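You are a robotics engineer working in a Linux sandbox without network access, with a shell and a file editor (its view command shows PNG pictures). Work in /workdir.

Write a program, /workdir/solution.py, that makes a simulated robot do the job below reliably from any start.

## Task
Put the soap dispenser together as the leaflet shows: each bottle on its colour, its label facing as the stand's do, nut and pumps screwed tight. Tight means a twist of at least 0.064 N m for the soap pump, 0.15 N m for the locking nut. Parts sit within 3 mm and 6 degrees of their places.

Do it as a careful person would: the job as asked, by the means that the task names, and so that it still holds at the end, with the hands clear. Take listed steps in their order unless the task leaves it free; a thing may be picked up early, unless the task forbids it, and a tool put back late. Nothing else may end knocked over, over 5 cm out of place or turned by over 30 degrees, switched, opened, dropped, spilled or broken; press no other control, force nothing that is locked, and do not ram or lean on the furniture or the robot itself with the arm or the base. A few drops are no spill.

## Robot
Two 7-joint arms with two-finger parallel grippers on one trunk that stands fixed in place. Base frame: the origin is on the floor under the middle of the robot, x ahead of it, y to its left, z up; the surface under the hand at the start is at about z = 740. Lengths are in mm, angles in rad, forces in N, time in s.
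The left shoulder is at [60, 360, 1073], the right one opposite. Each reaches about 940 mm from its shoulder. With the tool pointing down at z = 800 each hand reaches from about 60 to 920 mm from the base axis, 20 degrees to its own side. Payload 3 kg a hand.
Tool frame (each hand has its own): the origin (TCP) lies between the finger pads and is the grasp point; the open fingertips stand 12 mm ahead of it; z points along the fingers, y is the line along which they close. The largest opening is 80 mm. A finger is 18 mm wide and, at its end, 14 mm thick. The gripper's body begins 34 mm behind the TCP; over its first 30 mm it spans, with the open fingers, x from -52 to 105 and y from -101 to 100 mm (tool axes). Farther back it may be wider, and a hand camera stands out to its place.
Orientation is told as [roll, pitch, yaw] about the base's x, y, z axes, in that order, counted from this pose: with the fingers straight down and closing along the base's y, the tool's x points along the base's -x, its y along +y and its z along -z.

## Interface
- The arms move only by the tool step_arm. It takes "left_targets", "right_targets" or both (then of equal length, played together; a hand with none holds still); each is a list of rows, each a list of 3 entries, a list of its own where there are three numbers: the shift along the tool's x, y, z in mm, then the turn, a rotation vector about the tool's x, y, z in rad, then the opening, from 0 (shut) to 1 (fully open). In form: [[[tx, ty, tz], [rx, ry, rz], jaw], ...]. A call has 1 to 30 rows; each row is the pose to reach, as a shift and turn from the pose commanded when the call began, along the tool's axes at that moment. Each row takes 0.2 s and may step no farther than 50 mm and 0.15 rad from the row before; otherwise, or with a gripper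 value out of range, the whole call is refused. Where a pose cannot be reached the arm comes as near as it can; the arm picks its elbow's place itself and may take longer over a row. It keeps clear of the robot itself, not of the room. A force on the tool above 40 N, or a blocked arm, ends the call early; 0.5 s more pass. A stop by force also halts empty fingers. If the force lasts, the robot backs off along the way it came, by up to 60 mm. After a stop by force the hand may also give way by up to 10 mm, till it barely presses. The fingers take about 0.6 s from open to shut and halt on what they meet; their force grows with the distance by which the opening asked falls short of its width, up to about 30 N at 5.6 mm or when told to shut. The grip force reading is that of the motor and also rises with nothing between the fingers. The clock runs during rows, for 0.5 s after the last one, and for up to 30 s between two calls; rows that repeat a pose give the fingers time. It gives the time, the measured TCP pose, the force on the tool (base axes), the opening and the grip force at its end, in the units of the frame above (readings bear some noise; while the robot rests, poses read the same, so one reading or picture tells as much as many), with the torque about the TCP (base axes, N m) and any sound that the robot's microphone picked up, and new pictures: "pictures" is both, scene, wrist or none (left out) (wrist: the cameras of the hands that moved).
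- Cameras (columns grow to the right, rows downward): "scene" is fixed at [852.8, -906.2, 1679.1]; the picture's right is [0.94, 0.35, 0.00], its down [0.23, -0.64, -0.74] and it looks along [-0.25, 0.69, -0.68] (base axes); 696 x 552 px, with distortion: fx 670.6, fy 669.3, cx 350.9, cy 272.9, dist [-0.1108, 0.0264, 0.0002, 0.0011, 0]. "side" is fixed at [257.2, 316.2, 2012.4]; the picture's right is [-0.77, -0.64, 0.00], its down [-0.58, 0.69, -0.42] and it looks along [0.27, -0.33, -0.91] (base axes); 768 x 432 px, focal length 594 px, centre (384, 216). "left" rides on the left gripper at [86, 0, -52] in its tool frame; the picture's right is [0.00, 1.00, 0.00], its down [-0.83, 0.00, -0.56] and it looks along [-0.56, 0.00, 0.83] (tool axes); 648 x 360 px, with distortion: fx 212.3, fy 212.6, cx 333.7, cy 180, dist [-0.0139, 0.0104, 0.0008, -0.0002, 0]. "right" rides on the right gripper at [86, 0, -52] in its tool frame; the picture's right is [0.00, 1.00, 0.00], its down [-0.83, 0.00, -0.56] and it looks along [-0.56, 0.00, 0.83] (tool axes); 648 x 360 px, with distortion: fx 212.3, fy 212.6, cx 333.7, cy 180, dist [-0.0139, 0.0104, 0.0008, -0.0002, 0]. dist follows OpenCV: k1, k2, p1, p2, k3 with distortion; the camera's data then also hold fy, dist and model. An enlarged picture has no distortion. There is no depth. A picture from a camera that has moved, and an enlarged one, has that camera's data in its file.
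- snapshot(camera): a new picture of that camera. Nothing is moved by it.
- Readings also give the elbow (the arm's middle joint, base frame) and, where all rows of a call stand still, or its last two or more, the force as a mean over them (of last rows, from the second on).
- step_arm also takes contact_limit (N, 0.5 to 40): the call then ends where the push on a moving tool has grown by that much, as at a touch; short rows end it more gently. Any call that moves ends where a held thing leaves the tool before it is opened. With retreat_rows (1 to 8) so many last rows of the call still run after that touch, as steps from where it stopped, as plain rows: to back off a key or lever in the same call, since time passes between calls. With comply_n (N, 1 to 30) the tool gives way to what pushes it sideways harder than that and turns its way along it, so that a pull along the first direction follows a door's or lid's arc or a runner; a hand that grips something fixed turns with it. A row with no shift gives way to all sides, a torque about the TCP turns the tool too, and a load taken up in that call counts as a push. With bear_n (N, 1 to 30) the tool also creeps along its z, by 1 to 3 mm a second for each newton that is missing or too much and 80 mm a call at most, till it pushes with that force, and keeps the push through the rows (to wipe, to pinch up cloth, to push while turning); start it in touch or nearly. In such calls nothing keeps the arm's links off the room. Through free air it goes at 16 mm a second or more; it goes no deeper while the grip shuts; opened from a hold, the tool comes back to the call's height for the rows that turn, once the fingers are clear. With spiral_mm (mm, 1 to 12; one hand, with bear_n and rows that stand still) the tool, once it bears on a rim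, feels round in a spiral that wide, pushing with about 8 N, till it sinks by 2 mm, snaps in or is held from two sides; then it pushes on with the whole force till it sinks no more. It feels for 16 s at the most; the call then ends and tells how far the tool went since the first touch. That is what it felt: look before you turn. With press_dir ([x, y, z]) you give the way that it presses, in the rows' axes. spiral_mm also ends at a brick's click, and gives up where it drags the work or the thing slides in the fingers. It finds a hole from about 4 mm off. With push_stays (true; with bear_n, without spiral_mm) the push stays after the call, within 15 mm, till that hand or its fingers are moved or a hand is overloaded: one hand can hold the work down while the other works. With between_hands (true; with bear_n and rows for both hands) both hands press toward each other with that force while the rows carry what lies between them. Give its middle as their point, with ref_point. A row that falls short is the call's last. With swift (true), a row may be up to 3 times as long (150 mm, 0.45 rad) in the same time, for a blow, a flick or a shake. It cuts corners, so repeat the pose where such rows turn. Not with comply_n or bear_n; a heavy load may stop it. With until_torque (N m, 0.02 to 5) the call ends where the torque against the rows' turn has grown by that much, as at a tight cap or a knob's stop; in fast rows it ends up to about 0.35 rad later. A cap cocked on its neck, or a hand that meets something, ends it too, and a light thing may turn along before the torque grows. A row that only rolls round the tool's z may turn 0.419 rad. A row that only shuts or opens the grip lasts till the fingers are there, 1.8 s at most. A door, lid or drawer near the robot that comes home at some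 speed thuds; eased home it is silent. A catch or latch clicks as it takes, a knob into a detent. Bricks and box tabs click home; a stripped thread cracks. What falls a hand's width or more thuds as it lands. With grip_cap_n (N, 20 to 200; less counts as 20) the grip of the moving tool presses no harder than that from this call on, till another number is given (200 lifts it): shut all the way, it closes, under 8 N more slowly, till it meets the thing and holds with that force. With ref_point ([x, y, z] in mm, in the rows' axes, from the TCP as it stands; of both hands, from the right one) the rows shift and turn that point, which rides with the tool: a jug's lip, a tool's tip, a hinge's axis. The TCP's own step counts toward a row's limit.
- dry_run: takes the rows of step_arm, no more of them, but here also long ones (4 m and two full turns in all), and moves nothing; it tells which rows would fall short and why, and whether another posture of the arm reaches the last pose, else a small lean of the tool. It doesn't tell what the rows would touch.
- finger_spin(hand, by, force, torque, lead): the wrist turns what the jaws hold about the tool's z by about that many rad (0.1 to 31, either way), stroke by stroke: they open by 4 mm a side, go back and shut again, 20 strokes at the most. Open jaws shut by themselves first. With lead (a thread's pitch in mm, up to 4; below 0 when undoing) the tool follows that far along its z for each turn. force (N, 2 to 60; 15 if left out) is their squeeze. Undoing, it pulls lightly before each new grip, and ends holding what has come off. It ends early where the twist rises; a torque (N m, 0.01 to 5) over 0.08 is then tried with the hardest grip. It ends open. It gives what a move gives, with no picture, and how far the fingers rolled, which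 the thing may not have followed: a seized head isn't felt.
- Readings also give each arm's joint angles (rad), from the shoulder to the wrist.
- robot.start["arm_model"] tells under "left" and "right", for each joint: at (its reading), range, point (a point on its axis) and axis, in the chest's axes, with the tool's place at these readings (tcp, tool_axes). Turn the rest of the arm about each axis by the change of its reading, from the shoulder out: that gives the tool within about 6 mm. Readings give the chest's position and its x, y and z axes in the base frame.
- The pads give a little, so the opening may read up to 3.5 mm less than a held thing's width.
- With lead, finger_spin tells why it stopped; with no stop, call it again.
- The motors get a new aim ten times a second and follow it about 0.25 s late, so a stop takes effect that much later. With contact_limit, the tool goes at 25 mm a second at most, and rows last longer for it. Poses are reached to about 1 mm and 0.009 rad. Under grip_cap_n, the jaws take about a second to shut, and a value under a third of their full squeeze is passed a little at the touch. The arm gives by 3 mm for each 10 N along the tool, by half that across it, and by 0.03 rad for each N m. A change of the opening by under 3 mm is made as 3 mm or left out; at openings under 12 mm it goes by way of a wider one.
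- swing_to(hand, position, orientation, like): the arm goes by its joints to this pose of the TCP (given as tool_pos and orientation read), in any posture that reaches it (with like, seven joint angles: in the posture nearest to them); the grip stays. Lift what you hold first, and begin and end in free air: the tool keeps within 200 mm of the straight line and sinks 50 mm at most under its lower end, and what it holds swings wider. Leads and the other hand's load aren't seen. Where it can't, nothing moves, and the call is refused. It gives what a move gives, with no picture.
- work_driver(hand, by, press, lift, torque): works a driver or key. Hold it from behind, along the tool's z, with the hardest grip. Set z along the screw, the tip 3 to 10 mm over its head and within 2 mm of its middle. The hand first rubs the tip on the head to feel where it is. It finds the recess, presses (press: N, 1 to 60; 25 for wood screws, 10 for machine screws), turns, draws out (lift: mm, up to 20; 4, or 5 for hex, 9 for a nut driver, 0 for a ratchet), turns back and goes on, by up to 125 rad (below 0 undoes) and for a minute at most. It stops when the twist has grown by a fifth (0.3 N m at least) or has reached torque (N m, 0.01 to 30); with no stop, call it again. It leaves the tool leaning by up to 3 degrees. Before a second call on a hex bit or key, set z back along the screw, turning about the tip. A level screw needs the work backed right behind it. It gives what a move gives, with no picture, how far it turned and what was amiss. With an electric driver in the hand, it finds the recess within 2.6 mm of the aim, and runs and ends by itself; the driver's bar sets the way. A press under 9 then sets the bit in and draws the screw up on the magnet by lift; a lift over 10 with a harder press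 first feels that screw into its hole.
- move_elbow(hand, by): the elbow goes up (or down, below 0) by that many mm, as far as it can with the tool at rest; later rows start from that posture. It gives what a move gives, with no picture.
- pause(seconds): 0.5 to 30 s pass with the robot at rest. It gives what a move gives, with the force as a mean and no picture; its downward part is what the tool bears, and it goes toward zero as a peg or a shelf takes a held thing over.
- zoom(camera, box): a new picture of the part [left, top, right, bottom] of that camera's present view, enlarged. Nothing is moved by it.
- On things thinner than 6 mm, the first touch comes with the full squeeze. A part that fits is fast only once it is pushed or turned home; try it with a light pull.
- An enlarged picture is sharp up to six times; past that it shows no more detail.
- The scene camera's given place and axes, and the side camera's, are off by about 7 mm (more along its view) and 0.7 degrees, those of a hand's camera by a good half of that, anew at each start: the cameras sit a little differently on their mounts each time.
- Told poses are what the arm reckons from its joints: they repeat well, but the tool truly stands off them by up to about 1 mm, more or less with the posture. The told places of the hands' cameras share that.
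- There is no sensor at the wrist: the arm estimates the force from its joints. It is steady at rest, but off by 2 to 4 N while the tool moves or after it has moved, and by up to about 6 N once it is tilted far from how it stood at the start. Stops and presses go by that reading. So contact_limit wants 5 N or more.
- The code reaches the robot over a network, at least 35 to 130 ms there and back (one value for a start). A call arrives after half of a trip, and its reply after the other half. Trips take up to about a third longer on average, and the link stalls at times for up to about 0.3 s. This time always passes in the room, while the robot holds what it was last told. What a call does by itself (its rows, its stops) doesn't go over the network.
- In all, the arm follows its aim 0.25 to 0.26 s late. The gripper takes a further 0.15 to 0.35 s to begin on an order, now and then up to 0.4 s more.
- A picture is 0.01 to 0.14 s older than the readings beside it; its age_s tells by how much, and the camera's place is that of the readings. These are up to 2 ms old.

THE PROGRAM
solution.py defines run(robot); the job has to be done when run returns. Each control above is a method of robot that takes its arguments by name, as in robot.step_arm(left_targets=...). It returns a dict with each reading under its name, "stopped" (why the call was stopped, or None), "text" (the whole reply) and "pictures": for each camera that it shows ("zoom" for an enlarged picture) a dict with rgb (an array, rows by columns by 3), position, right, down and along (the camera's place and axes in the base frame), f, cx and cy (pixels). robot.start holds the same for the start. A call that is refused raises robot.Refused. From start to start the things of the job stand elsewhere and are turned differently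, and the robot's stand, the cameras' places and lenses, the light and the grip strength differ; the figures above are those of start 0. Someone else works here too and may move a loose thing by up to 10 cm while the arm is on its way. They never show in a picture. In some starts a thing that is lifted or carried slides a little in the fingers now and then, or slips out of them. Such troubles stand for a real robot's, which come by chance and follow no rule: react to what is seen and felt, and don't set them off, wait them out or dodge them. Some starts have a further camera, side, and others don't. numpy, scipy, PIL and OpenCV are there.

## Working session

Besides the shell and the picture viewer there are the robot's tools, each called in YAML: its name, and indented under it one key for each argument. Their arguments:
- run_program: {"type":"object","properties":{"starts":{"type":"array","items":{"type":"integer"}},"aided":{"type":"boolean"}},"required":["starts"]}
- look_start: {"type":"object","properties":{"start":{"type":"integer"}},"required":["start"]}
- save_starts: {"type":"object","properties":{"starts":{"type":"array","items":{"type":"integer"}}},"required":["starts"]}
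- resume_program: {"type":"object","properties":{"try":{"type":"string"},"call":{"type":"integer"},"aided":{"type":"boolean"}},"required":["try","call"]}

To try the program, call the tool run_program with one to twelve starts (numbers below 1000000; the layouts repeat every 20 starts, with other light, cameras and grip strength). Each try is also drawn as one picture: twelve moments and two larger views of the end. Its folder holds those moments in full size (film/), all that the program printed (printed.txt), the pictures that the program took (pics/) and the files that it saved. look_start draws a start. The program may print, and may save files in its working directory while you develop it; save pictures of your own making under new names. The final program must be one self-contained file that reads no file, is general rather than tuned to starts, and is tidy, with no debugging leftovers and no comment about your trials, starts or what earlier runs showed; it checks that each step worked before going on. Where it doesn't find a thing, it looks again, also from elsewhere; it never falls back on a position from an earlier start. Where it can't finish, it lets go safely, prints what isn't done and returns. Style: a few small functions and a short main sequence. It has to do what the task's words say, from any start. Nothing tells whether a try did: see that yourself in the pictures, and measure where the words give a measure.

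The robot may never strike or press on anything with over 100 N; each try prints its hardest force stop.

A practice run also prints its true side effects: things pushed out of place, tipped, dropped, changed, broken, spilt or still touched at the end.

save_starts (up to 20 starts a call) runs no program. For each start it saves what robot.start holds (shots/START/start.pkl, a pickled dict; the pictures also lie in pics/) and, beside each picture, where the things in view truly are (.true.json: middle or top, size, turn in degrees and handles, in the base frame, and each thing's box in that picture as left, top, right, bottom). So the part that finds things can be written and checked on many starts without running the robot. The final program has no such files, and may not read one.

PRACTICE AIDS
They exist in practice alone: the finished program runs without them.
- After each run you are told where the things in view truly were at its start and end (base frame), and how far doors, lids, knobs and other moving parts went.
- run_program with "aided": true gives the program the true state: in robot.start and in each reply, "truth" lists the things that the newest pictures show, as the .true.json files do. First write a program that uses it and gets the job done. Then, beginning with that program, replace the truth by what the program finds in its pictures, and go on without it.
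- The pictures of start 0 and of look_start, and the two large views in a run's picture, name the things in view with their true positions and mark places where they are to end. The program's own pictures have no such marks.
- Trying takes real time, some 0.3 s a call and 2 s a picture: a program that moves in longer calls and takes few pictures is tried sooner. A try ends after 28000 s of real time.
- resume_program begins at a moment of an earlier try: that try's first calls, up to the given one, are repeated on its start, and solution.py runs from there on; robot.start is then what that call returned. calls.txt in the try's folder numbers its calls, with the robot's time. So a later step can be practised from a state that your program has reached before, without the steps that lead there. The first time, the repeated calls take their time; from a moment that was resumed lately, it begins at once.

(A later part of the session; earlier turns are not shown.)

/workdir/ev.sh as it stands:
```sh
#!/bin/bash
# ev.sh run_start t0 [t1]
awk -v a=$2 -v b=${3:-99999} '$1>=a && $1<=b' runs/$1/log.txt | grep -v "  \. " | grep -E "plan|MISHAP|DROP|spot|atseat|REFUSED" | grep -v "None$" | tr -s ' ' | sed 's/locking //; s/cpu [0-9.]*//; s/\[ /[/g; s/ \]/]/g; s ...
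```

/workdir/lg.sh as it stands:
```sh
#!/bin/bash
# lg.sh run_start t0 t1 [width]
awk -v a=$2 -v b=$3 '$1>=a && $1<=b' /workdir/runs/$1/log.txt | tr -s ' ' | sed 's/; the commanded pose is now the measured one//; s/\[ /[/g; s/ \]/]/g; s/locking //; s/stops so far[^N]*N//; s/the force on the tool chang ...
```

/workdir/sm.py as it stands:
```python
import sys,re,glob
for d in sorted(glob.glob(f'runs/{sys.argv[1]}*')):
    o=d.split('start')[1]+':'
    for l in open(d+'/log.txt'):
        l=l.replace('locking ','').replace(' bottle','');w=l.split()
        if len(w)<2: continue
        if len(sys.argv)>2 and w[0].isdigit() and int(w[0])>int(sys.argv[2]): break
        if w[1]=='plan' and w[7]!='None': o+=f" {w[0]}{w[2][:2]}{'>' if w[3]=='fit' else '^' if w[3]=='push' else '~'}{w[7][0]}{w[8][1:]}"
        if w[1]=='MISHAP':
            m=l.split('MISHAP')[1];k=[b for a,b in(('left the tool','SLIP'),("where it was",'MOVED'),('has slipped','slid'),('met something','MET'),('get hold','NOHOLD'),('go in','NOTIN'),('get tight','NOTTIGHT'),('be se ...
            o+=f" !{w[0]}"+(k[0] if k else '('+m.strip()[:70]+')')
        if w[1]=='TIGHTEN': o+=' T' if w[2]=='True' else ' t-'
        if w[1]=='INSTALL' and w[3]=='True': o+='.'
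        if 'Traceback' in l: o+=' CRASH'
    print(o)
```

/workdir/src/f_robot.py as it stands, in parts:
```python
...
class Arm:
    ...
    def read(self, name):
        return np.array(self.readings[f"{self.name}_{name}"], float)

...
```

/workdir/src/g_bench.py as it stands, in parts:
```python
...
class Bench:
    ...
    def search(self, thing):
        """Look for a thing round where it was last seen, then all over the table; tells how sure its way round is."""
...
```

run_program:
  starts: [92,93,94,95,96,97,98,99,100,101,102,103]

```text
start 92: the program ran to its end; ended at 934 s after 588 calls; force stops 0; side effects: none; picture: runs/037_start92/film.png
truly, at the start (base frame, mm): yellow dispenser bottle middle [534.0, 193.0, 811.0], turned -152.0 degrees; blue dispenser bottle middle [810.0, 17.0, 811.0], turned 99.0 degrees; green dispenser bottle middle [680.0, 235.0, 811.0], turned -169.0 degrees; locking bar middle [585.0, -40.0, 758.0], turned -90.0 degrees; soap pump middle [534.0, -292.0, 764.0], turned 173.0 degrees; soap pump middle [710.0, -228.0, 766.0], turned 104.0 degrees; soap pump middle [637.0, -317.0, 764.0], turned -118.0 degrees; locking nut middle [703.0, -303.0, 759.0], turned -149.0 degrees; dispenser work board middle [675.0, -40.0, 784.0], turned -90.0 degrees; dispenser stand middle [705.0, -40.0, 813.0], turned -90.0 degrees
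truly, at the end (base frame, mm): yellow dispenser bottle middle [707.0, 20.0, 821.0], turned -91.0 degrees; blue dispenser bottle middle [708.0, -42.0, 821.0], turned -91.0 degrees; green dispenser bottle middle [709.0, -104.0, 821.0], turned -91.0 degrees; locking bar middle [709.0, -41.0, 857.0], turned -89.0 degrees; soap pump middle [703.0, 20.0, 850.0], turned -81.0 degrees; soap pump middle [706.0, -104.0, 850.0], turned -86.0 degrees; soap pump middle [704.0, -42.0, 850.0], turned -84.0 degrees; locking nut middle [710.0, -160.0, 873.0], turned -126.0 degrees
The dispenser is assembled.
t 933.9 calls 588 mishaps 2

start 93: the program ran to its end; ended at 691 s after 488 calls; force stops 0; side effects: none; picture: runs/037_start93/film.png
truly, at the start (base frame, mm): yellow dispenser bottle middle [555.0, 425.0, 761.0], turned 65.0 degrees; blue dispenser bottle middle [521.0, 274.0, 811.0], turned 163.0 degrees; green dispenser bottle middle [753.0, 300.0, 811.0], turned 16.0 degrees; locking bar middle [535.0, 60.0, 758.0], turned -90.0 degrees; soap pump middle [874.0, -282.0, 753.0], turned -60.0 degrees; soap pump middle [459.0, 56.0, 752.0], turned -168.0 degrees; soap pump middle [515.0, -271.0, 753.0], turned 68.0 degrees; locking nut middle [459.0, -54.0, 748.0], turned -95.0 degrees; dispenser stand middle [655.0, 60.0, 813.0], turned -90.0 degrees; dispenser work board middle [625.0, 60.0, 784.0], turned -90.0 degrees
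truly, at the end (base frame, mm): yellow dispenser bottle middle [655.0, 122.0, 821.0], turned -92.0 degrees; blue dispenser bottle middle [655.0, 60.0, 821.0], turned -92.0 degrees; green dispenser bottle middle [655.0, -2.0, 821.0], turned -92.0 degrees; locking bar middle [655.0, 60.0, 857.0], turned -90.0 degrees; soap pump middle [651.0, 60.0, 850.0], turned -90.0 degrees; soap pump middle [651.0, -2.0, 850.0], turned -91.0 degrees; soap pump middle [651.0, 122.0, 850.0], turned -92.0 degrees; locking nut middle [655.0, -58.0, 873.0], turned -155.0 degrees
truly, parts that move: iron heat dial turns from 0 (shut) to 270 (open) degrees: 0 at the start, 0 to 0 on the way, 0 at the end
The dispenser is assembled.
t 691.0 calls 488 mishaps 1

start 94: the program ran to its end; ended at 2308 s after 2161 calls; force stops 0; side effects: none; picture: runs/037_start94/film.png
truly, at the start (base frame, mm): yellow dispenser bottle middle [591.0, 304.0, 811.0], turned 89.0 degrees; blue dispenser bottle middle [555.0, 232.0, 811.0], turned -115.0 degrees; green dispenser bottle middle [765.0, 340.0, 811.0], turned 131.0 degrees; locking bar middle [561.0, 23.0, 758.0], turned 93.0 degrees; soap pump middle [754.0, -245.0, 754.0], turned 92.0 degrees; soap pump middle [642.0, -198.0, 764.0], turned 63.0 degrees; soap pump middle [735.0, -47.0, 762.0], turned 73.0 degrees; locking nut middle [481.0, -31.0, 759.0], turned 175.0 degrees; dispenser work board middle [625.0, 60.0, 784.0], turned -90.0 degrees; dispenser stand middle [655.0, 60.0, 813.0], turned -90.0 degrees; soap dispenser leaflet middle [899.0, 39.0, 873.0], turned -91.0 degrees
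truly, at the end (base frame, mm): yellow dispenser bottle middle [654.0, 122.0, 821.0], turned -90.0 degrees; blue dispenser bottle middle [654.0, 59.0, 821.0], turned -90.0 degrees; green dispenser bottle middle [1104.0, 274.0, 761.0], turned -119.0 degrees; locking bar middle [382.0, 120.0, 747.0], turned 94.0 degrees; soap pump middle [754.0, -245.0, 754.0], turned 92.0 degrees; soap pump middle [642.0, -198.0, 764.0], turned 63.0 degrees; soap pump middle [532.0, -325.0, 754.0], turned -57.0 degrees; locking nut middle [481.0, -31.0, 759.0], turned 175.0 degrees
Stopped at the green bottle: the green bottle isn't to be seen. Not fitted: green bottle, locking bar, locking nut, pump, pump, pump.
t 2308.3 calls 2161 mishaps 29

start 95: the program ran to its end; ended at 743 s after 515 calls; force stops 0; side effects: none; picture: runs/037_start95/film.png
truly, at the start (base frame, mm): yellow dispenser bottle middle [721.0, 252.0, 811.0], turned -37.0 degrees; blue dispenser bottle middle [750.0, 147.0, 811.0], turned -108.0 degrees; green dispenser bottle middle [658.0, 387.0, 761.0], turned 82.0 degrees; locking bar middle [550.0, 31.0, 758.0], turned 101.0 degrees; soap pump middle [664.0, -332.0, 753.0], turned 76.0 degrees; soap pump middle [782.0, -273.0, 754.0], turned -17.0 degrees; soap pump middle [585.0, -258.0, 764.0], turned 86.0 degrees; locking nut middle [462.0, -269.0, 753.0], turned -79.0 degrees; dispenser work board middle [625.0, 10.0, 784.0], turned -90.0 degrees; dispenser stand middle [655.0, 10.0, 813.0], turned -90.0 degrees; soap dispenser leaflet middle [894.0, 87.0, 873.0], turned -88.0 degrees
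truly, at the end (base frame, mm): yellow dispenser bottle middle [655.0, 72.0, 821.0], turned -92.0 degrees; blue dispenser bottle middle [654.0, 10.0, 821.0], turned -92.0 degrees; green dispenser bottle middle [654.0, -52.0, 821.0], turned -92.0 degrees; locking bar middle [655.0, 10.0, 857.0], turned 90.0 degrees; soap pump middle [651.0, 72.0, 850.0], turned -91.0 degrees; soap pump middle [651.0, 10.0, 850.0], turned -92.0 degrees; soap pump middle [651.0, -52.0, 850.0], turned -87.0 degrees; locking nut middle [654.0, -108.0, 873.0], turned -8.0 degrees
truly, parts that move: iron heat dial turns from 0 (shut) to 270 (open) degrees: 0 at the start, 0 to 0 on the way, 0 at the end
The dispenser is assembled.
t 743.4 calls 515 mishaps 0

start 96: the program ran to its end; ended at 1036 s after 740 calls; force stops 0; side effects: none; picture: runs/037_start96/film.png
truly, at the start (base frame, mm): yellow dispenser bottle middle [488.0, 239.0, 761.0], turned -117.0 degrees; blue dispenser bottle middle [723.0, 257.0, 811.0], turned 68.0 degrees; green dispenser bottle middle [839.0, 282.0, 811.0], turned -171.0 degrees; locking bar middle [635.0, 10.0, 758.0], turned -90.0 degrees; soap pump middle [627.0, -268.0, 754.0], turned 13.0 degrees; soap pump middle [563.0, -127.0, 754.0], turned -103.0 degrees; soap pump middle [700.0, -323.0, 753.0], turned -115.0 degrees; locking nut middle [831.0, -110.0, 759.0], turned 17.0 degrees; dispenser stand middle [755.0, 10.0, 813.0], turned -90.0 degrees; dispenser work board middle [725.0, 10.0, 784.0], turned -90.0 degrees
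truly, at the end (base frame, mm): yellow dispenser bottle middle [755.0, 72.0, 821.0], turned -92.0 degrees; blue dispenser bottle middle [755.0, 10.0, 821.0], turned -92.0 degrees; green dispenser bottle middle [755.0, -52.0, 821.0], turned -92.0 degrees; locking bar middle [755.0, 10.0, 857.0], turned -90.0 degrees; soap pump middle [752.0, -52.0, 850.0], turned -91.0 degrees; soap pump middle [752.0, 72.0, 850.0], turned -92.0 degrees; soap pump middle [752.0, 10.0, 850.0], turned -94.0 degrees; locking nut middle [755.0, -108.0, 873.0], turned -88.0 degrees
truly, parts that move: iron heat dial turns from 0 (shut) to 270 (open) degrees: 0 at the start, 0 to 0 on the way, 0 at the end
The dispenser is assembled.
t 1035.6 calls 740 mishaps 4

start 97: the program ran to its end; ended at 758 s after 540 calls; force stops 0; side effects: none; picture: runs/037_start97/film.png
truly, at the start (base frame, mm): yellow dispenser bottle middle [600.0, 237.0, 811.0], turned -75.0 degrees; blue dispenser bottle middle [514.0, 257.0, 811.0], turned -105.0 degrees; green dispenser bottle middle [732.0, -32.0, 811.0], turned 80.0 degrees; locking bar middle [566.0, 17.0, 758.0], turned 92.0 degrees; soap pump middle [524.0, -187.0, 762.0], turned -86.0 degrees; soap pump middle [748.0, -128.0, 767.0], turned 67.0 degrees; soap pump middle [692.0, -270.0, 764.0], turned -105.0 degrees; locking nut middle [479.0, -34.0, 759.0], turned -62.0 degrees; dispenser stand middle [655.0, 10.0, 813.0], turned -90.0 degrees; dispenser work board middle [625.0, 10.0, 784.0], turned -90.0 degrees; soap dispenser leaflet middle [901.0, 0.0, 873.0], turned -91.0 degrees
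truly, at the end (base frame, mm): yellow dispenser bottle middle [655.0, 71.0, 821.0], turned -92.0 degrees; blue dispenser bottle middle [655.0, 9.0, 821.0], turned -92.0 degrees; green dispenser bottle middle [655.0, -53.0, 821.0], turned -92.0 degrees; locking bar middle [656.0, 10.0, 857.0], turned 90.0 degrees; soap pump middle [651.0, 72.0, 850.0], turned -92.0 degrees; soap pump middle [651.0, -52.0, 850.0], turned -92.0 degrees; soap pump middle [651.0, 10.0, 850.0], turned -94.0 degrees; locking nut middle [655.0, -109.0, 873.0], turned -103.0 degrees
The dispenser is assembled.
t 758.0 calls 540 mishaps 1

start 98: the program ran to its end; ended at 1068 s after 764 calls; force stops 0; side effects: none; picture: runs/037_start98/film.png
truly, at the start (base frame, mm): yellow dispenser bottle middle [609.0, 262.0, 811.0], turned 70.0 degrees; blue dispenser bottle middle [485.0, 235.0, 811.0], turned -143.0 degrees; green dispenser bottle middle [745.0, 201.0, 811.0], turned -121.0 degrees; locking bar middle [535.0, 60.0, 758.0], turned -90.0 degrees; soap pump middle [714.0, -190.0, 764.0], turned 73.0 degrees; soap pump middle [657.0, -183.0, 811.0], turned 38.0 degrees; soap pump middle [749.0, -140.0, 764.0], turned -137.0 degrees; locking nut middle [456.0, -48.0, 748.0], turned -109.0 degrees; dispenser stand middle [655.0, 60.0, 813.0], turned -90.0 degrees; dispenser work board middle [625.0, 60.0, 784.0], turned -90.0 degrees
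truly, at the end (base frame, mm): yellow dispenser bottle middle [655.0, 122.0, 821.0], turned -92.0 degrees; blue dispenser bottle middle [655.0, 60.0, 821.0], turned -92.0 degrees; green dispenser bottle middle [655.0, -2.0, 821.0], turned -92.0 degrees; locking bar middle [654.0, 61.0, 857.0], turned -90.0 degrees; soap pump middle [651.0, 60.0, 850.0], turned -92.0 degrees; soap pump middle [652.0, 122.0, 850.0], turned -95.0 degrees; soap pump middle [651.0, -2.0, 850.0], turned -87.0 degrees; locking nut middle [655.0, -58.0, 873.0], turned 115.0 degrees
The dispenser is assembled.
t 1067.8 calls 764 mishaps 7

start 99: the program ran to its end; ended at 781 s after 539 calls; force stops 0; side effects: none; picture: runs/037_start99/film.png
truly, at the start (base frame, mm): yellow dispenser bottle middle [418.0, 240.0, 761.0], turned 79.0 degrees; blue dispenser bottle middle [553.0, 297.0, 811.0], turned -177.0 degrees; green dispenser bottle middle [671.0, 323.0, 811.0], turned 161.0 degrees; locking bar middle [585.0, 60.0, 758.0], turned -90.0 degrees; soap pump middle [505.0, -220.0, 755.0], turned -148.0 degrees; soap pump middle [689.0, -190.0, 765.0], turned 88.0 degrees; soap pump middle [768.0, 48.0, 764.0], turned 165.0 degrees; locking nut middle [648.0, -243.0, 752.0], turned -11.0 degrees; dispenser work board middle [675.0, 60.0, 784.0], turned -90.0 degrees; dispenser stand middle [705.0, 60.0, 813.0], turned -90.0 degrees
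truly, at the end (base frame, mm): yellow dispenser bottle middle [705.0, 122.0, 821.0], turned -92.0 degrees; blue dispenser bottle middle [704.0, 60.0, 821.0], turned -92.0 degrees; green dispenser bottle middle [704.0, -2.0, 821.0], turned -92.0 degrees; locking bar middle [705.0, 61.0, 857.0], turned -90.0 degrees; soap pump middle [701.0, 122.0, 850.0], turned -87.0 degrees; soap pump middle [701.0, -2.0, 850.0], turned -92.0 degrees; soap pump middle [701.0, 60.0, 850.0], turned -91.0 degrees; locking nut middle [704.0, -58.0, 873.0], turned 74.0 degrees
The dispenser is assembled.
t 781.3 calls 539 mishaps 0

start 100: the program ran to its end; ended at 931 s after 635 calls; force stops 0; side effects: none; picture: runs/037_start100/film.png
truly, at the start (base frame, mm): yellow dispenser bottle middle [670.0, 245.0, 811.0], turned 125.0 degrees; blue dispenser bottle middle [376.0, -123.0, 761.0], turned 19.0 degrees; green dispenser bottle middle [746.0, 110.0, 811.0], turned -130.0 degrees; locking bar middle [535.0, -40.0, 758.0], turned -90.0 degrees; soap pump middle [769.0, -301.0, 754.0], turned 60.0 degrees; soap pump middle [662.0, -229.0, 812.0], turned -143.0 degrees; soap pump middle [604.0, -302.0, 764.0], turned 58.0 degrees; locking nut middle [461.0, -271.0, 748.0], turned 126.0 degrees; dispenser work board middle [625.0, -40.0, 784.0], turned -90.0 degrees; dispenser stand middle [655.0, -40.0, 813.0], turned -90.0 degrees
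truly, at the end (base frame, mm): yellow dispenser bottle middle [655.0, 22.0, 821.0], turned -92.0 degrees; blue dispenser bottle middle [655.0, -40.0, 821.0], turned -92.0 degrees; green dispenser bottle middle [655.0, -102.0, 821.0], turned -92.0 degrees; locking bar middle [655.0, -40.0, 857.0], turned -90.0 degrees; soap pump middle [651.0, -102.0, 850.0], turned -88.0 degrees; soap pump middle [652.0, 22.0, 850.0], turned -91.0 degrees; soap pump middle [652.0, -40.0, 850.0], turned -89.0 degrees; locking nut middle [655.0, -158.0, 873.0], turned 89.0 degrees
truly, parts that move: iron heat dial turns from 0 (shut) to 270 (open) degrees: 0 at the start, 0 to 0 on the way, 0 at the end
The dispenser is assembled.
t 930.7 calls 635 mishaps 3

start 101: the program ran to its end; ended at 1129 s after 815 calls; force stops 0; side effects: none; picture: runs/037_start101/film.png
truly, at the start (base frame, mm): yellow dispenser bottle middle [754.0, 143.0, 811.0], turned 128.0 degrees; blue dispenser bottle middle [696.0, 482.0, 761.0], turned -168.0 degrees; green dispenser bottle middle [875.0, 344.0, 763.0], turned -107.0 degrees; locking bar middle [535.0, 110.0, 758.0], turned -90.0 degrees; soap pump middle [762.0, -188.0, 764.0], turned -160.0 degrees; soap pump middle [617.0, -182.0, 764.0], turned -119.0 degrees; soap pump middle [400.0, -48.0, 753.0], turned 35.0 degrees; locking nut middle [482.0, -172.0, 759.0], turned -168.0 degrees; dispenser work board middle [625.0, 110.0, 784.0], turned -90.0 degrees; dispenser stand middle [655.0, 110.0, 813.0], turned -90.0 degrees; soap dispenser leaflet middle [895.0, 110.0, 873.0], turned -90.0 degrees
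truly, at the end (base frame, mm): yellow dispenser bottle middle [654.0, 172.0, 821.0], turned -92.0 degrees; blue dispenser bottle middle [654.0, 110.0, 821.0], turned -92.0 degrees; green dispenser bottle middle [654.0, 48.0, 821.0], turned -92.0 degrees; locking bar middle [655.0, 111.0, 857.0], turned -90.0 degrees; soap pump middle [651.0, 110.0, 850.0], turned -88.0 degrees; soap pump middle [651.0, 48.0, 850.0], turned -92.0 degrees; soap pump middle [651.0, 172.0, 850.0], turned -93.0 degrees; locking nut middle [654.0, -8.0, 873.0], turned -151.0 degrees
truly, parts that move: iron heat dial turns from 0 (shut) to 270 (open) degrees: 0 at the start, 0 to 0 on the way, 0 at the end
The dispenser is assembled.
t 1129.2 calls 815 mishaps 4

start 102: the program ran to its end; ended at 850 s after 563 calls; force stops 0; side effects: none; picture: runs/037_start102/film.png
truly, at the start (base frame, mm): yellow dispenser bottle middle [647.0, 180.0, 811.0], turned 117.0 degrees; blue dispenser bottle middle [776.0, 494.0, 761.0], turned 11.0 degrees; green dispenser bottle middle [837.0, 266.0, 811.0], turned 103.0 degrees; locking bar middle [631.0, -21.0, 758.0], turned -92.0 degrees; soap pump middle [748.0, -182.0, 753.0], turned -1.0 degrees; soap pump middle [750.0, -46.0, 764.0], turned 77.0 degrees; soap pump middle [819.0, -207.0, 753.0], turned -93.0 degrees; locking nut middle [827.0, 103.0, 759.0], turned -127.0 degrees; dispenser stand middle [755.0, 110.0, 813.0], turned -90.0 degrees; dispenser work board middle [725.0, 110.0, 784.0], turned -90.0 degrees
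truly, at the end (base frame, mm): yellow dispenser bottle middle [755.0, 172.0, 821.0], turned -92.0 degrees; blue dispenser bottle middle [755.0, 110.0, 821.0], turned -92.0 degrees; green dispenser bottle middle [755.0, 48.0, 821.0], turned -92.0 degrees; locking bar middle [755.0, 111.0, 857.0], turned -90.0 degrees; soap pump middle [751.0, 48.0, 850.0], turned -91.0 degrees; soap pump middle [751.0, 172.0, 850.0], turned -92.0 degrees; soap pump middle [751.0, 110.0, 850.0], turned -92.0 degrees; locking nut middle [755.0, -8.0, 873.0], turned 144.0 degrees
The dispenser is assembled.
t 849.7 calls 563 mishaps 1

start 103: the program ran to its end; ended at 699 s after 487 calls; force stops 0; side effects: none; picture: runs/037_start103/film.png
truly, at the start (base frame, mm): yellow dispenser bottle middle [588.0, 155.0, 811.0], turned -14.0 degrees; blue dispenser bottle middle [479.0, 165.0, 811.0], turned 177.0 degrees; green dispenser bottle middle [754.0, 146.0, 811.0], turned -66.0 degrees; locking bar middle [535.0, -90.0, 758.0], turned -90.0 degrees; soap pump middle [463.0, -233.0, 755.0], turned -179.0 degrees; soap pump middle [571.0, -381.0, 755.0], turned -9.0 degrees; soap pump middle [723.0, -1.0, 764.0], turned 132.0 degrees; locking nut middle [490.0, -338.0, 759.0], turned -5.0 degrees; dispenser work board middle [625.0, -90.0, 784.0], turned -90.0 degrees; dispenser stand middle [655.0, -90.0, 813.0], turned -90.0 degrees; soap dispenser leaflet middle [895.0, -90.0, 873.0], turned -90.0 degrees
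truly, at the end (base frame, mm): yellow dispenser bottle middle [655.0, -28.0, 821.0], turned -92.0 degrees; blue dispenser bottle middle [655.0, -90.0, 821.0], turned -92.0 degrees; green dispenser bottle middle [655.0, -152.0, 821.0], turned -92.0 degrees; locking bar middle [655.0, -91.0, 857.0], turned -90.0 degrees; soap pump middle [651.0, -152.0, 850.0], turned -91.0 degrees; soap pump middle [652.0, -28.0, 850.0], turned -93.0 degrees; soap pump middle [652.0, -91.0, 850.0], turned -79.0 degrees; locking nut middle [655.0, -208.0, 873.0], turned 28.0 degrees
The dispenser is assembled.
t 699.2 calls 487 mishaps 1
```

```bash
cd /workdir; python3 sm.py 037 1200 | cut -c1-420; ./ev.sh 037_start94 100 700
```

```text
100: 41ye>l42. 109bl~l42 144bl>l42 204bl>l22. 246gr>l42 !261SLIP 282gr>l42. 323ba>r52. 360nu>r24 T. 512pu>r30 !515MOVED 535pu~r41 !561SLIP 587pu>l30 T. 690pu~r41 728pu>r30 T. 811pu~r41 844pu>r30 T.
101: 112gr~l42 153ye>l42 !197NOTIN 257ye>l42. 297bl~l42 332bl>l42 !346SLIP 369bl>l42 !394SLIP 457bl~l42 498bl>l42. 530gr~l42 !536MOVED 564gr~l42 600gr>l42. 634ba>l52. 663nu>l24 T. 800pu>l30 t- T. 888pu~r30 926pu>r30 t- T. 1010pu~r41 1042pu>r30 T.
102: 44nu~l24 111pu~r45 151ye>l42. 192bl~l42 227bl>l42. 261gr>l42. 297ba>l52. 327nu>r24 T. 472pu>l30 T. 570pu~r13 !609MOVED 634pu>r30 T. 741pu>r30 T.
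103: 39ye>r42. 98bl>r42. 131gr>l42. 167ba>r52. 201nu>r24 T. 342pu>r30 T. 431pu~l30 470pu>l30 T. 554pu~l41 !566NOHOLD 593pu>l30 T.
92: 41pu~r45 !83SLIP 108pu~r45 !122MET 146pu~r41 185ye>l42. 223bl~r42 260bl>r42. 296gr>l42. 338ba>r52. 376nu>r24 T. 585pu~r30 616pu>r30 t- T. 720pu~r41 753pu>r30 T. 838pu>r30 T.
93: 40ye>l42. 105bl>l42 !122SLIP 149bl>r42. 193gr>l42. 232ba>l52. 261nu>r24 T. 402pu>r30 T. 485pu>r30 T. 576pu~r41 606pu>r30 T.
94: 92ba~r52 136pu~r13 !169MOVED 191ye>l42 !219SLIP 237ye~l42 !264SLIP 287ye>l42 !305SLIP 329ye>l42. 371bl>l42. 423gr>l42 !436SLIP 461gr~l42 !483SLIP !539UNSEEN !622UNSEEN !707UNSEEN !793UNSEEN !880UNSEEN !965UNSEEN !1050UNSEEN !1132UNSEEN
95: 111ye>l42. 147bl>l42. 180gr~l42 214gr>l42. 252ba>l52. 281nu>l24 T. 450pu>r30 T. 540pu>r30 T. 628pu~r41 659pu>r30 T.
96: 41nu~r24 102ye~r42 135ye>l42. 175bl>l42 !192SLIP 213bl~l42 248bl~l42 282bl>l42. 316gr~l42 !320MOVED 340gr~l42 !357SLIP 364gr~l42 !376MOVED 418gr~l42 464gr~l42 497gr>r42. 536ba>l52. 573nu>r24 T. 713pu>l30 T. 811pu~r30 849pu>l30 T. 943pu>r30 T.
97: 36ba~r52 93pu~r13 !128MOVED 151ye>l42. 191bl>r42. 230gr>r22. 267ba>r52. 295nu>r24 T. 440pu>l30 T. 538pu~r41 576pu>r30 T. 664pu>r30 T.
98: 36ye>l42 !85SLIP 102ba~r52 142bl~l42 177gr~l42 206nu~r24 !234SLIP 259ye^lP !280MOVED 298ye~l42 335ye>l42. 367bl>l42. 401gr>l42 !419SLIP 442gr>l42. 482ba>r52. 522nu>r24 !532MET 555nu>r24 T. 707pu>r30 !710MOVED 728pu>r30 T. 820pu~r41 851pu>r30 T. 928pu~r13 !960MOVED 980pu>r30 T.
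99: 81pu~l41 124ye>r42. 171bl>l42. 211gr>l42. 244ba>l52. 273nu>r24 T. 424pu~l5 463pu>r30 T. 568pu>l30 T. 657pu~r41 693pu>r30 t- T.
136 plan pump stage 45  right w13 tilt1>0 off[0. 0. 0. 0. 0. 0.] cost 15.9 to [515.4 -339.7 762.] tilt90 yaw-47
169 MISHAP the pump isn't where it was
191 spot pump True 0.58 [507.8 -335.7 755.] tilt91 yaw-51 
191 plan yellow bottle fit 1  left w42 tilt0>0 off[0. 0. 0. 0. 0. 0.] cost 4.9 to [655.4 122.3 811.] tilt0 yaw-0
219 MISHAP stopped (left hand): the held thing left the tool
237 spot yellow bottle True 0.47 [673.5 271. 772.] tilt90 yaw-155 
237 plan yellow bottle stage 46  left w42 tilt0>0 off[0. 0. 0. 0. 0. 0.] cost 6.3 to [635.5 500.3 761.] tilt90 yaw163
264 MISHAP stopped in row 5 (left hand): the held thing left the tool
287 spot yellow bottle True 0.49 [646. 513.2 761.9] tilt91 yaw-144 
287 plan yellow bottle fit 1  left w42 tilt56>35 off[0. 0. 0. 0. 0. 0.] cost 8.7 to [655.4 122.3 811.] tilt0 yaw-0
305 MISHAP stopped in row 4 (left hand): the held thing left the tool
329 spot yellow bottle True 0.46 [647.8 514.1 762.1] tilt91 yaw-32 
329 plan yellow bottle fit 1  left w42 tilt56>35 off[0. 0. 0. 0. 0. 0.] cost 8.9 to [655.4 122.3 811.] tilt0 yaw-0
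371 plan blue bottle fit 1  left w42 tilt0>0 off[0. 0. 0. 0. 0. 0.] cost 3.9 to [655. 60.9 811.] tilt0 yaw0
423 plan green bottle fit 1  left w42 tilt0>0 off[0. 0. 0. 0. 0. 0.] cost 5.4 to [654.9 -1.2 811.] tilt0 yaw0
436 MISHAP stopped in row 3 (left hand): the held thing left the tool
461 spot green bottle True 0.43 [854.5 382.8 761.2] tilt90 yaw137 
461 plan green bottle stage 45  left w42 tilt25>25 off[0. 0. 0. 0. 0. 0.] cost 6.8 to [635.5 460.3 761.1] tilt90 yaw-30
483 MISHAP stopped in row 6 (left hand): the held thing left the tool
502 spot green bottle False -0.38 [854.7 382.7 956.1] tilt90 yaw-23 
502 atseat green bottle False 0.37
539 spot green bottle False -0.3 [854.7 382.7 956.1] tilt90 yaw-23 
539 MISHAP the green bottle isn't to be seen
561 spot stand True 0.36 [655.3 59.9 761.9] tilt0 yaw0 
586 spot green bottle False -0.37 [854.7 382.7 956.1] tilt90 yaw-23 
586 atseat green bottle False 0.37
622 spot green bottle False -0.27 [854.7 382.7 956.1] tilt90 yaw-23 
622 MISHAP the green bottle isn't to be seen
644 spot stand True 0.36 [655.3 59.9 761.9] tilt0 yaw0 
669 spot green bottle False -0.43 [854.7 382.7 956.1] tilt90 yaw-23 
669 atseat green bottle False 0.28
```

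View /workdir/runs/037_start94/film.png

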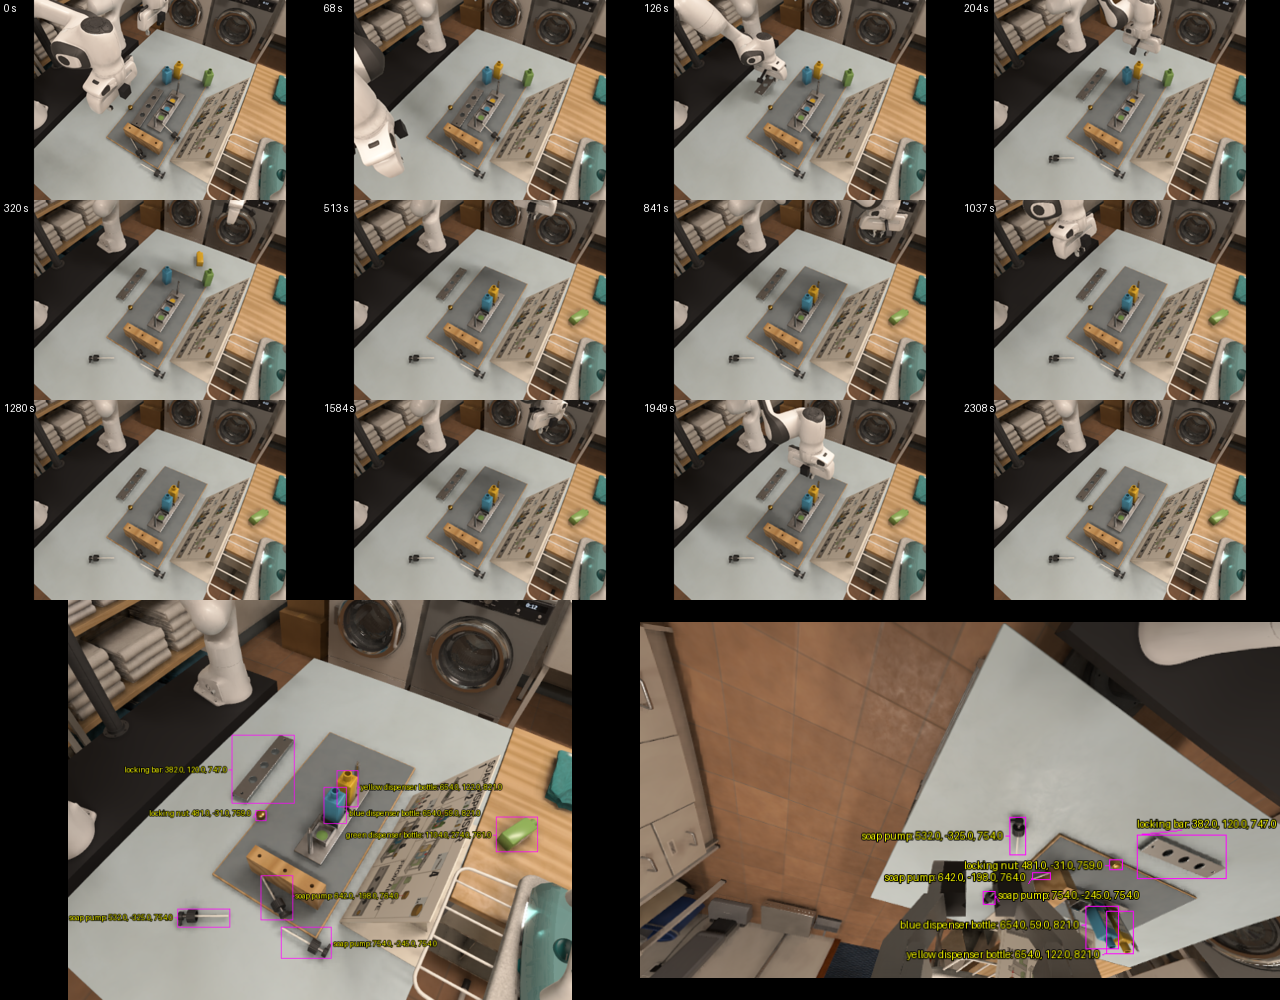

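```bash
cd /workdir && ./lg.sh 037_start94 461 490 210 | head -30; echo; for t in 219 264 305 436; do ./lg.sh 037_start94 $((t-8)) $t 200 | tail -5; echo; done
```

```text
461 . 335 l swing 0 [790.7 294.5 1065.9] e [0.6 0.6 -0.3] F [-0.9 1.2 -0.8] Tz 0.12 w 10.1 g0 j7 1.9
461 spot green True 0.43 [854.5 382.8 761.2] tilt90 yaw137 cpu 1.5
461 orient [854.5 382.8 761.2] tilt90 yaw-43 sure 0.54
461 plan green fit 1 cpu 0.2 None
461 plan green stage 48 cpu 1.8 None
461 plan green stage 45 cpu 0.3 left w42 tilt25>25 off[0. 0. 0. 0. 0. 0.] cost 6.8 to [635.5 460.3 761.1] tilt90 yaw-30
467 . 338 l step_ 1 [790.1 293.8 1066.3] e [-0. -0.1 0.1] F [0.6 -1. -0.5] Tz -0.03 w 51.2 g0 j7 1.9
470 . 339 l swing 0 [877.5 396. 950.1] e [0.1 0.1 0.6] F [1.3 1.8 0.7] Tz 0.02 w 51.2 g0 j7 0.6
470 refit close_in green v [156] share 0.6 [852.8 382.1 761.1] tilt90 yaw103 d[-1.8 -0.7 -0.1] r[-0.4 -0.3 0.] 
473 . 341 l step_ 14 [875.9 395.5 810.3] e [0.3 0.3 0.6] F [-2.6 2.4 0.7] Tz -0.1 w 51.2 g0 j7 0.7
473 refit close_in green v [156, 157] share 0.46 [854.2 383. 761.3] tilt90 yaw5 d[1.4 0.9 0.2] r[0.1 0.3 -0.] 
474 . 343 l step_ 1 [877. 395.8 810.] e [-0. -0.3 0.3] F [-1. 2.1 0.7] Tz 0.0 w 51.2 g0 j7 0.7
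477 . 344 l step_ 9 contact_limit [876.7 396.2 765.2] e [-0.3 0.1 0.4] F [0.2 -0.1 1.] Tz 0.17 w 51.2 g0 j7 0.7
478 . 345 l step_ 1 [876.9 395.6 765.1] e [-0.1 -0.5 0.3] F [-0.4 1.6 1.6] Tz 0.02 w 42.0 g38 j7 0.7
479 . 346 l step_ 1 [877. 396. 774.1] e [-0. -0.1 0.3] F [-1.6 0.4 0.8] Tz 0.08 w 42.0 g37 j7 0.7
480 . 347 l step_ 3 [876.7 396.2 809.4] e [-0.3 0.1 -0.4] F [-0.1 0.9 -1.6] Tz 0.05 w 42.0 g38 j7 0.7
483 . 348 l step_ 6 [877.4 395.5 960.1] e [0.4 -0.6 -0.] F [0.7 0.3 -1.2] Tz 0.06 w 31.9 g0 j7 0.6 heard: thud stopped in row 6 (left hand): the held thing left the tool
483 MISHAP stopped in row 6 (left hand): the held thing left the tool
483 . 349 l step_ 1 [877.4 395.7 960.] e [0. 0.2 -0.1] F [0.5 0.1 -1.3] Tz 0.05 w 0.0 g30 j7 0.6
484 . 350 l step_ 1 [877.4 395.7 960.] e [0. 0.2 -0.1] F [0.5 0. -1.2] Tz 0.05 w 10.1 g0 j7 0.6
485 . 351 l step_ 1 [877.4 395.7 960.] e [0. 0.2 -0.1] F [0.5 0. -1.3] Tz 0.05 w 10.1 g0 j7 0.6
485 SEARCH green
487 . 352 l swing 0 [775.9 302.6 1066.9] e [-0.2 0.9 0.7] F [-0.1 2.8 -1.4] Tz 0.1 w 10.1 g0 j7 0.9
490 . 355 l swing 0 [753.2 432.1 1066.1] e [0.2 0.3 -0.1] F [-0.9 -0.2 0.1] Tz 0.07 w 10.1 g0 j7 -0.6

214 . 162 l step_ 3 [590.4 304.4 889.3] e [-0.6 0.8 -0.3] F [0.5 1. -2.1] Tz -0.05 w 42.0 g38 j7 1.6
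215 . 163 l step_ 5 [591. 304. 1028.6] e [-0. 0.4 -0.4] F [0.8 0.1 -1.5] Tz 0.03 w 42.0 g38 j7 1.7
219 . 164 l swing 0 [644.6 179.2 1032.8] e [-10.8 56.8 3.8] F [-0.3 0.7 0.4] Tz -0.07 w 0.0 g30 j7 -0.4 stopped (left hand): the held thing left the tool
219 MISHAP stopped (left hand): the held thing left the tool
219 . 165 l step_ 1 [644.3 179.4 1033.] e [-0.3 0.2 0.2] F [0.7 1.1 0.6] Tz 0.04 w 0.0 g29 j7 -0.4

261 . 194 l step_ 5 [691.6 288.3 961.4] e [0.2 0.6 0.7] F [-0.9 -0.3 -0.1] Tz -0.02 w 42.0 g38 j7 0.8
263 . 195 l swing 0 [643.6 528.8 959.9] e [-0.4 1.3 -0.6] F [0.2 0.8 -1.6] Tz -0.01 w 42.0 g38 j7 1.0
263 inhand yellow v 99 share 0.57 0.54 [1.4 -0.7 -1.9 -0.2 -1.2 -0.3] UPDATED [635.3 500.6 957.3] tilt90 yaw162 
264 . 197 l step_ 13 [644. 528.1 911.8] e [0.3 -0.4 103.3] F [1.5 1.9 -0.8] Tz -0.04 w 23.9 g0 j7 1.0 heard: thud stopped in row 5 (left hand): the held thing left the tool
264 MISHAP stopped in row 5 (left hand): the held thing left the tool

302 . 225 l step_ 1 [647.4 557.9 763.5] e [-0.5 0.6 0.] F [0.1 -0.6 -0.2] Tz -0.04 w 42.0 g38 j7 0.7
303 . 226 l step_ 1 [647.4 557.7 772.2] e [-0.5 0.4 -0.3] F [-0.4 -1. -0.1] Tz 0.05 w 42.0 g38 j7 0.7
304 . 227 l step_ 3 [647.6 558. 808.6] e [-0.3 0.7 0.1] F [1.5 0.1 -1.4] Tz -0.23 w 42.0 g38 j7 0.7
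305 . 228 l step_ 5 [647.5 557.8 900.6] e [-0.4 0.5 -57.7] F [0.8 -1.1 -0.8] Tz -0.18 w 0.0 g30 j7 0.8 stopped in row 4 (left hand): the held thing left the tool
305 MISHAP stopped in row 4 (left hand): the held thing left the tool

433 . 314 l step_ 9 contact_limit [765.1 339.6 844.7] e [0.3 -0.6 0.1] F [-0.1 0.5 1.] Tz 0.09 w 50.2 g0 j7 -0.8
434 . 315 l step_ 1 [764.7 339.5 844.9] e [-0.1 -0.7 0.3] F [0.1 0.8 -1.6] Tz 0.04 w 42.0 g38 j7 -0.8
435 . 316 l step_ 1 [765. 339.4 853.4] e [0.2 -0.8 -0.2] F [-1. 0.1 -0.1] Tz 0.01 w 42.0 g38 j7 -0.8
436 . 317 l step_ 3 [764.4 339.7 890.1] e [-0.4 -0.5 0.5] F [1. 0.6 -1.4] Tz 0.17 w 30.7 g0 j7 -0.8 stopped in row 3 (left hand): the held thing left the tool
436 MISHAP stopped in row 3 (left hand): the held thing left the tool
```

```bash
cd /workdir && cat > t44.py <<'E'
import re,glob,numpy as np
for d in sorted(glob.glob('runs/0*')):
    if d[5:8] in('029','030','034','035') or int(d[5:8])<19: continue
    try: L=open(d+'/log.txt').read().split('\n')
    except: continue
    plan=None
    for i,l in enumerate(L):
        w=l.split()
        if len(w)>2 and w[1]=='plan' and not l.endswith('None'): plan=l.replace('locking ','').replace(' bottle','').split()
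        if 'MISHAP' in l and 'left the tool' in l:
            m=L[i-1];p=np.array(re.search(r'\[(.*?)\]',m).group(1).split(),float)
            q=None
            for n in L[i:]:
                if ' spot ' in n and 'True' in n and 'stand' not in n: q=np.array(re.search(r'\[(.*?)\]',n).group(1).split(),float);break
                if ' plan ' in n: break
            print(d[5:].replace('_start','/'),w[0],plan[2][:3],plan[3],m.split()[4],p.astype(int).tolist(),None if q is None else int(np.linalg.norm((q-p)[:2])))
E
python3 t44.py | column -c 200
```

```text
bash: column: command not found
Traceback (most recent call last):
  File "/workdir/t44.py", line 11, in <module>
    m=L[i-1];p=np.array(re.search(r'\[(.*?)\]',m).group(1).split(),float)
                        ^^^^^^^^^^^^^^^^^^^^^^^^^^^^^^^
AttributeError: 'NoneType' object has no attribute 'group'
Exception ignored on flushing sys.stdout:
BrokenPipeError: [Errno 32] Broken pipe
```

```bash
cd /workdir && sed -i "s/m=L\[i-1\];/m=[x for x in L[:i] if '  . ' in x][-1];/" t44.py; python3 t44.py | tr -d '[],' | paste - - - | cut -c1-190
```

```text
019/20 853 nut fit swing 655 -162 957 40	019/20 886 nut fit step_ 657 -205 955 16	019/20 919 nut fit step_ 654 -223 961 159
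019/20 963 nut fit step_ 660 -61 921 101	019/20 998 nut fit step_ 673 -165 933 5	019/20 1037 nut fit step_ 671 -169 933 164
019/20 1108 nut fit step_ 629 86 956 None	019/20 1112 nut fit step_ 558 86 956 None	019/22 714 nut stage swing 767 -46 949 91
019/24 442 nut fit step_ 657 -162 930 165	019/24 520 nut fit swing 657 2 961 65	019/24 599 nut fit step_ 634 63 958 30
019/24 649 nut fit step_ 622 95 954 145	019/24 696 nut fit step_ 635 -48 932 174	019/24 778 nut stage step_ 632 131 957 None
019/24 781 nut stage step_ 631 176 957 None	019/25 230 blu fit swing 616 160 1046 10	019/25 271 blu fit step_ 622 167 889 1
019/25 315 blu fit step_ 621 166 890 1	019/25 349 blu fit step_ 621 166 912 3	019/25 387 blu fit step_ 624 167 1050 97
019/25 723 nut fit step_ 649 -111 950 143	019/25 758 nut fit step_ 649 35 926 174	019/27 640 nut fit step_ 445 -210 801 55
019/27 950 nut fit swing 445 -109 1068 None	019/28 521 nut fit step_ 649 -222 956 10	019/28 554 nut fit step_ 652 -230 946 164
019/28 595 nut fit step_ 652 -173 923 88	019/28 629 nut fit step_ 631 -262 955 158	019/28 664 nut fit step_ 673 -108 957 47
019/28 701 nut fit step_ 683 -62 956 38	019/28 738 nut fit step_ 700 -29 954 126	019/28 774 nut fit step_ 684 -152 931 None
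019/28 778 nut fit step_ 684 -152 948 None	021/25 156 blu fit swing 601 186 1046 80	021/25 1147 pum stage step_ 520 -439 933 216
025/26 189 gre fit swing 694 19 1030 76	025/30 117 blu fit step_ 661 336 891 1	025/31 133 pum stage step_ 715 -79 918 130
027/32 87 pum stage swing 717 -344 968 291	027/32 249 blu fit swing 465 218 1029 169	027/36 157 yel fit step_ 515 272 1017 74
027/36 398 nut fit step_ 475 29 808 8	027/38 577 pum stage step_ 772 -161 818 56	028/26 81 yel fit step_ 485 229 891 86
028/26 213 blu fit step_ 516 407 1002 48	028/26 286 blu fit step_ 637 407 882 16	028/51 198 yel fit step_ 592 376 891 2
028/51 652 pum fit step_ 417 -209 900 139	028/52 184 blu fit step_ 466 219 1002 77	028/53 159 blu fit step_ 520 273 1011 2
028/53 253 gre fit swing 741 219 1029 99	031/59 121 pum stage swing 569 -16 985 89	031/61 239 blu fit swing 681 288 1030 90
031/61 316 blu fit step_ 414 -332 880 8	031/61 406 gre stage swing 474 550 963 121	031/64 150 gre fit step_ 748 227 983 1
031/64 188 gre fit step_ 747 225 891 5	031/65 152 gre fit step_ 650 293 1028 0	033/68 181 gre fit step_ 520 180 889 3
033/68 765 pum stage step_ 789 -166 808 55	033/68 834 pum fit step_ 415 -41 803 37	033/72 521 pum stage step_ 535 -303 820 28
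033/72 824 pum stage step_ 749 -214 942 51	033/72 1204 pum stage swing 695 -226 1067 None	033/74 220 blu fit step_ 554 232 969 69
033/74 711 pum stage swing 621 -112 966 97	033/74 798 pum stage step_ 420 270 961 98	033/75 137 yel fit step_ 721 251 1029 72
033/75 243 blu fit step_ 749 147 890 2	033/75 284 blu fit step_ 746 147 976 1	033/79 208 blu fit swing 611 239 1041 158
036/85 222 nut fit step_ 459 -187 799 43	036/85 365 nut fit step_ 573 -427 903 39	036/85 464 nut fit step_ 582 -439 902 80
036/86 152 blu fit swing 453 75 1038 173	036/88 160 gre fit swing 526 173 1028 104	036/88 314 nut fit step_ 785 -283 801 16
036/88 354 nut fit step_ 790 -268 909 67	036/88 601 pum stage step_ 593 -161 927 32	036/89 365 nut fit step_ 394 -157 904 108
036/89 418 nut fit step_ 392 -262 876 63	036/90 84 yel fit step_ 505 333 890 5	037/100 261 gre fit step_ 746 109 889 1
037/100 561 pum stage step_ 454 -400 910 195	037/101 346 blu fit step_ 634 508 878 1	037/101 394 blu fit swing 660 426 1020 123
037/92 83 pum stage step_ 745 -213 827 9	037/93 122 blu fit step_ 521 274 897 1	037/94 219 yel fit swing 644 179 1032 96
037/94 264 yel stage step_ 644 528 911 15	037/94 305 yel fit step_ 647 557 900 43	037/94 436 gre fit step_ 764 339 890 99
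037/94 483 gre stage step_ 877 395 960 None	037/96 192 blu fit swing 753 168 1035 89	037/96 357 gre stage step_ 878 289 820 39
037/98 85 yel fit swing 646 163 1031 74	037/98 234 nut stage step_ 534 -339 849 7	037/98 419 gre fit swing 441 -195 1029 7
```

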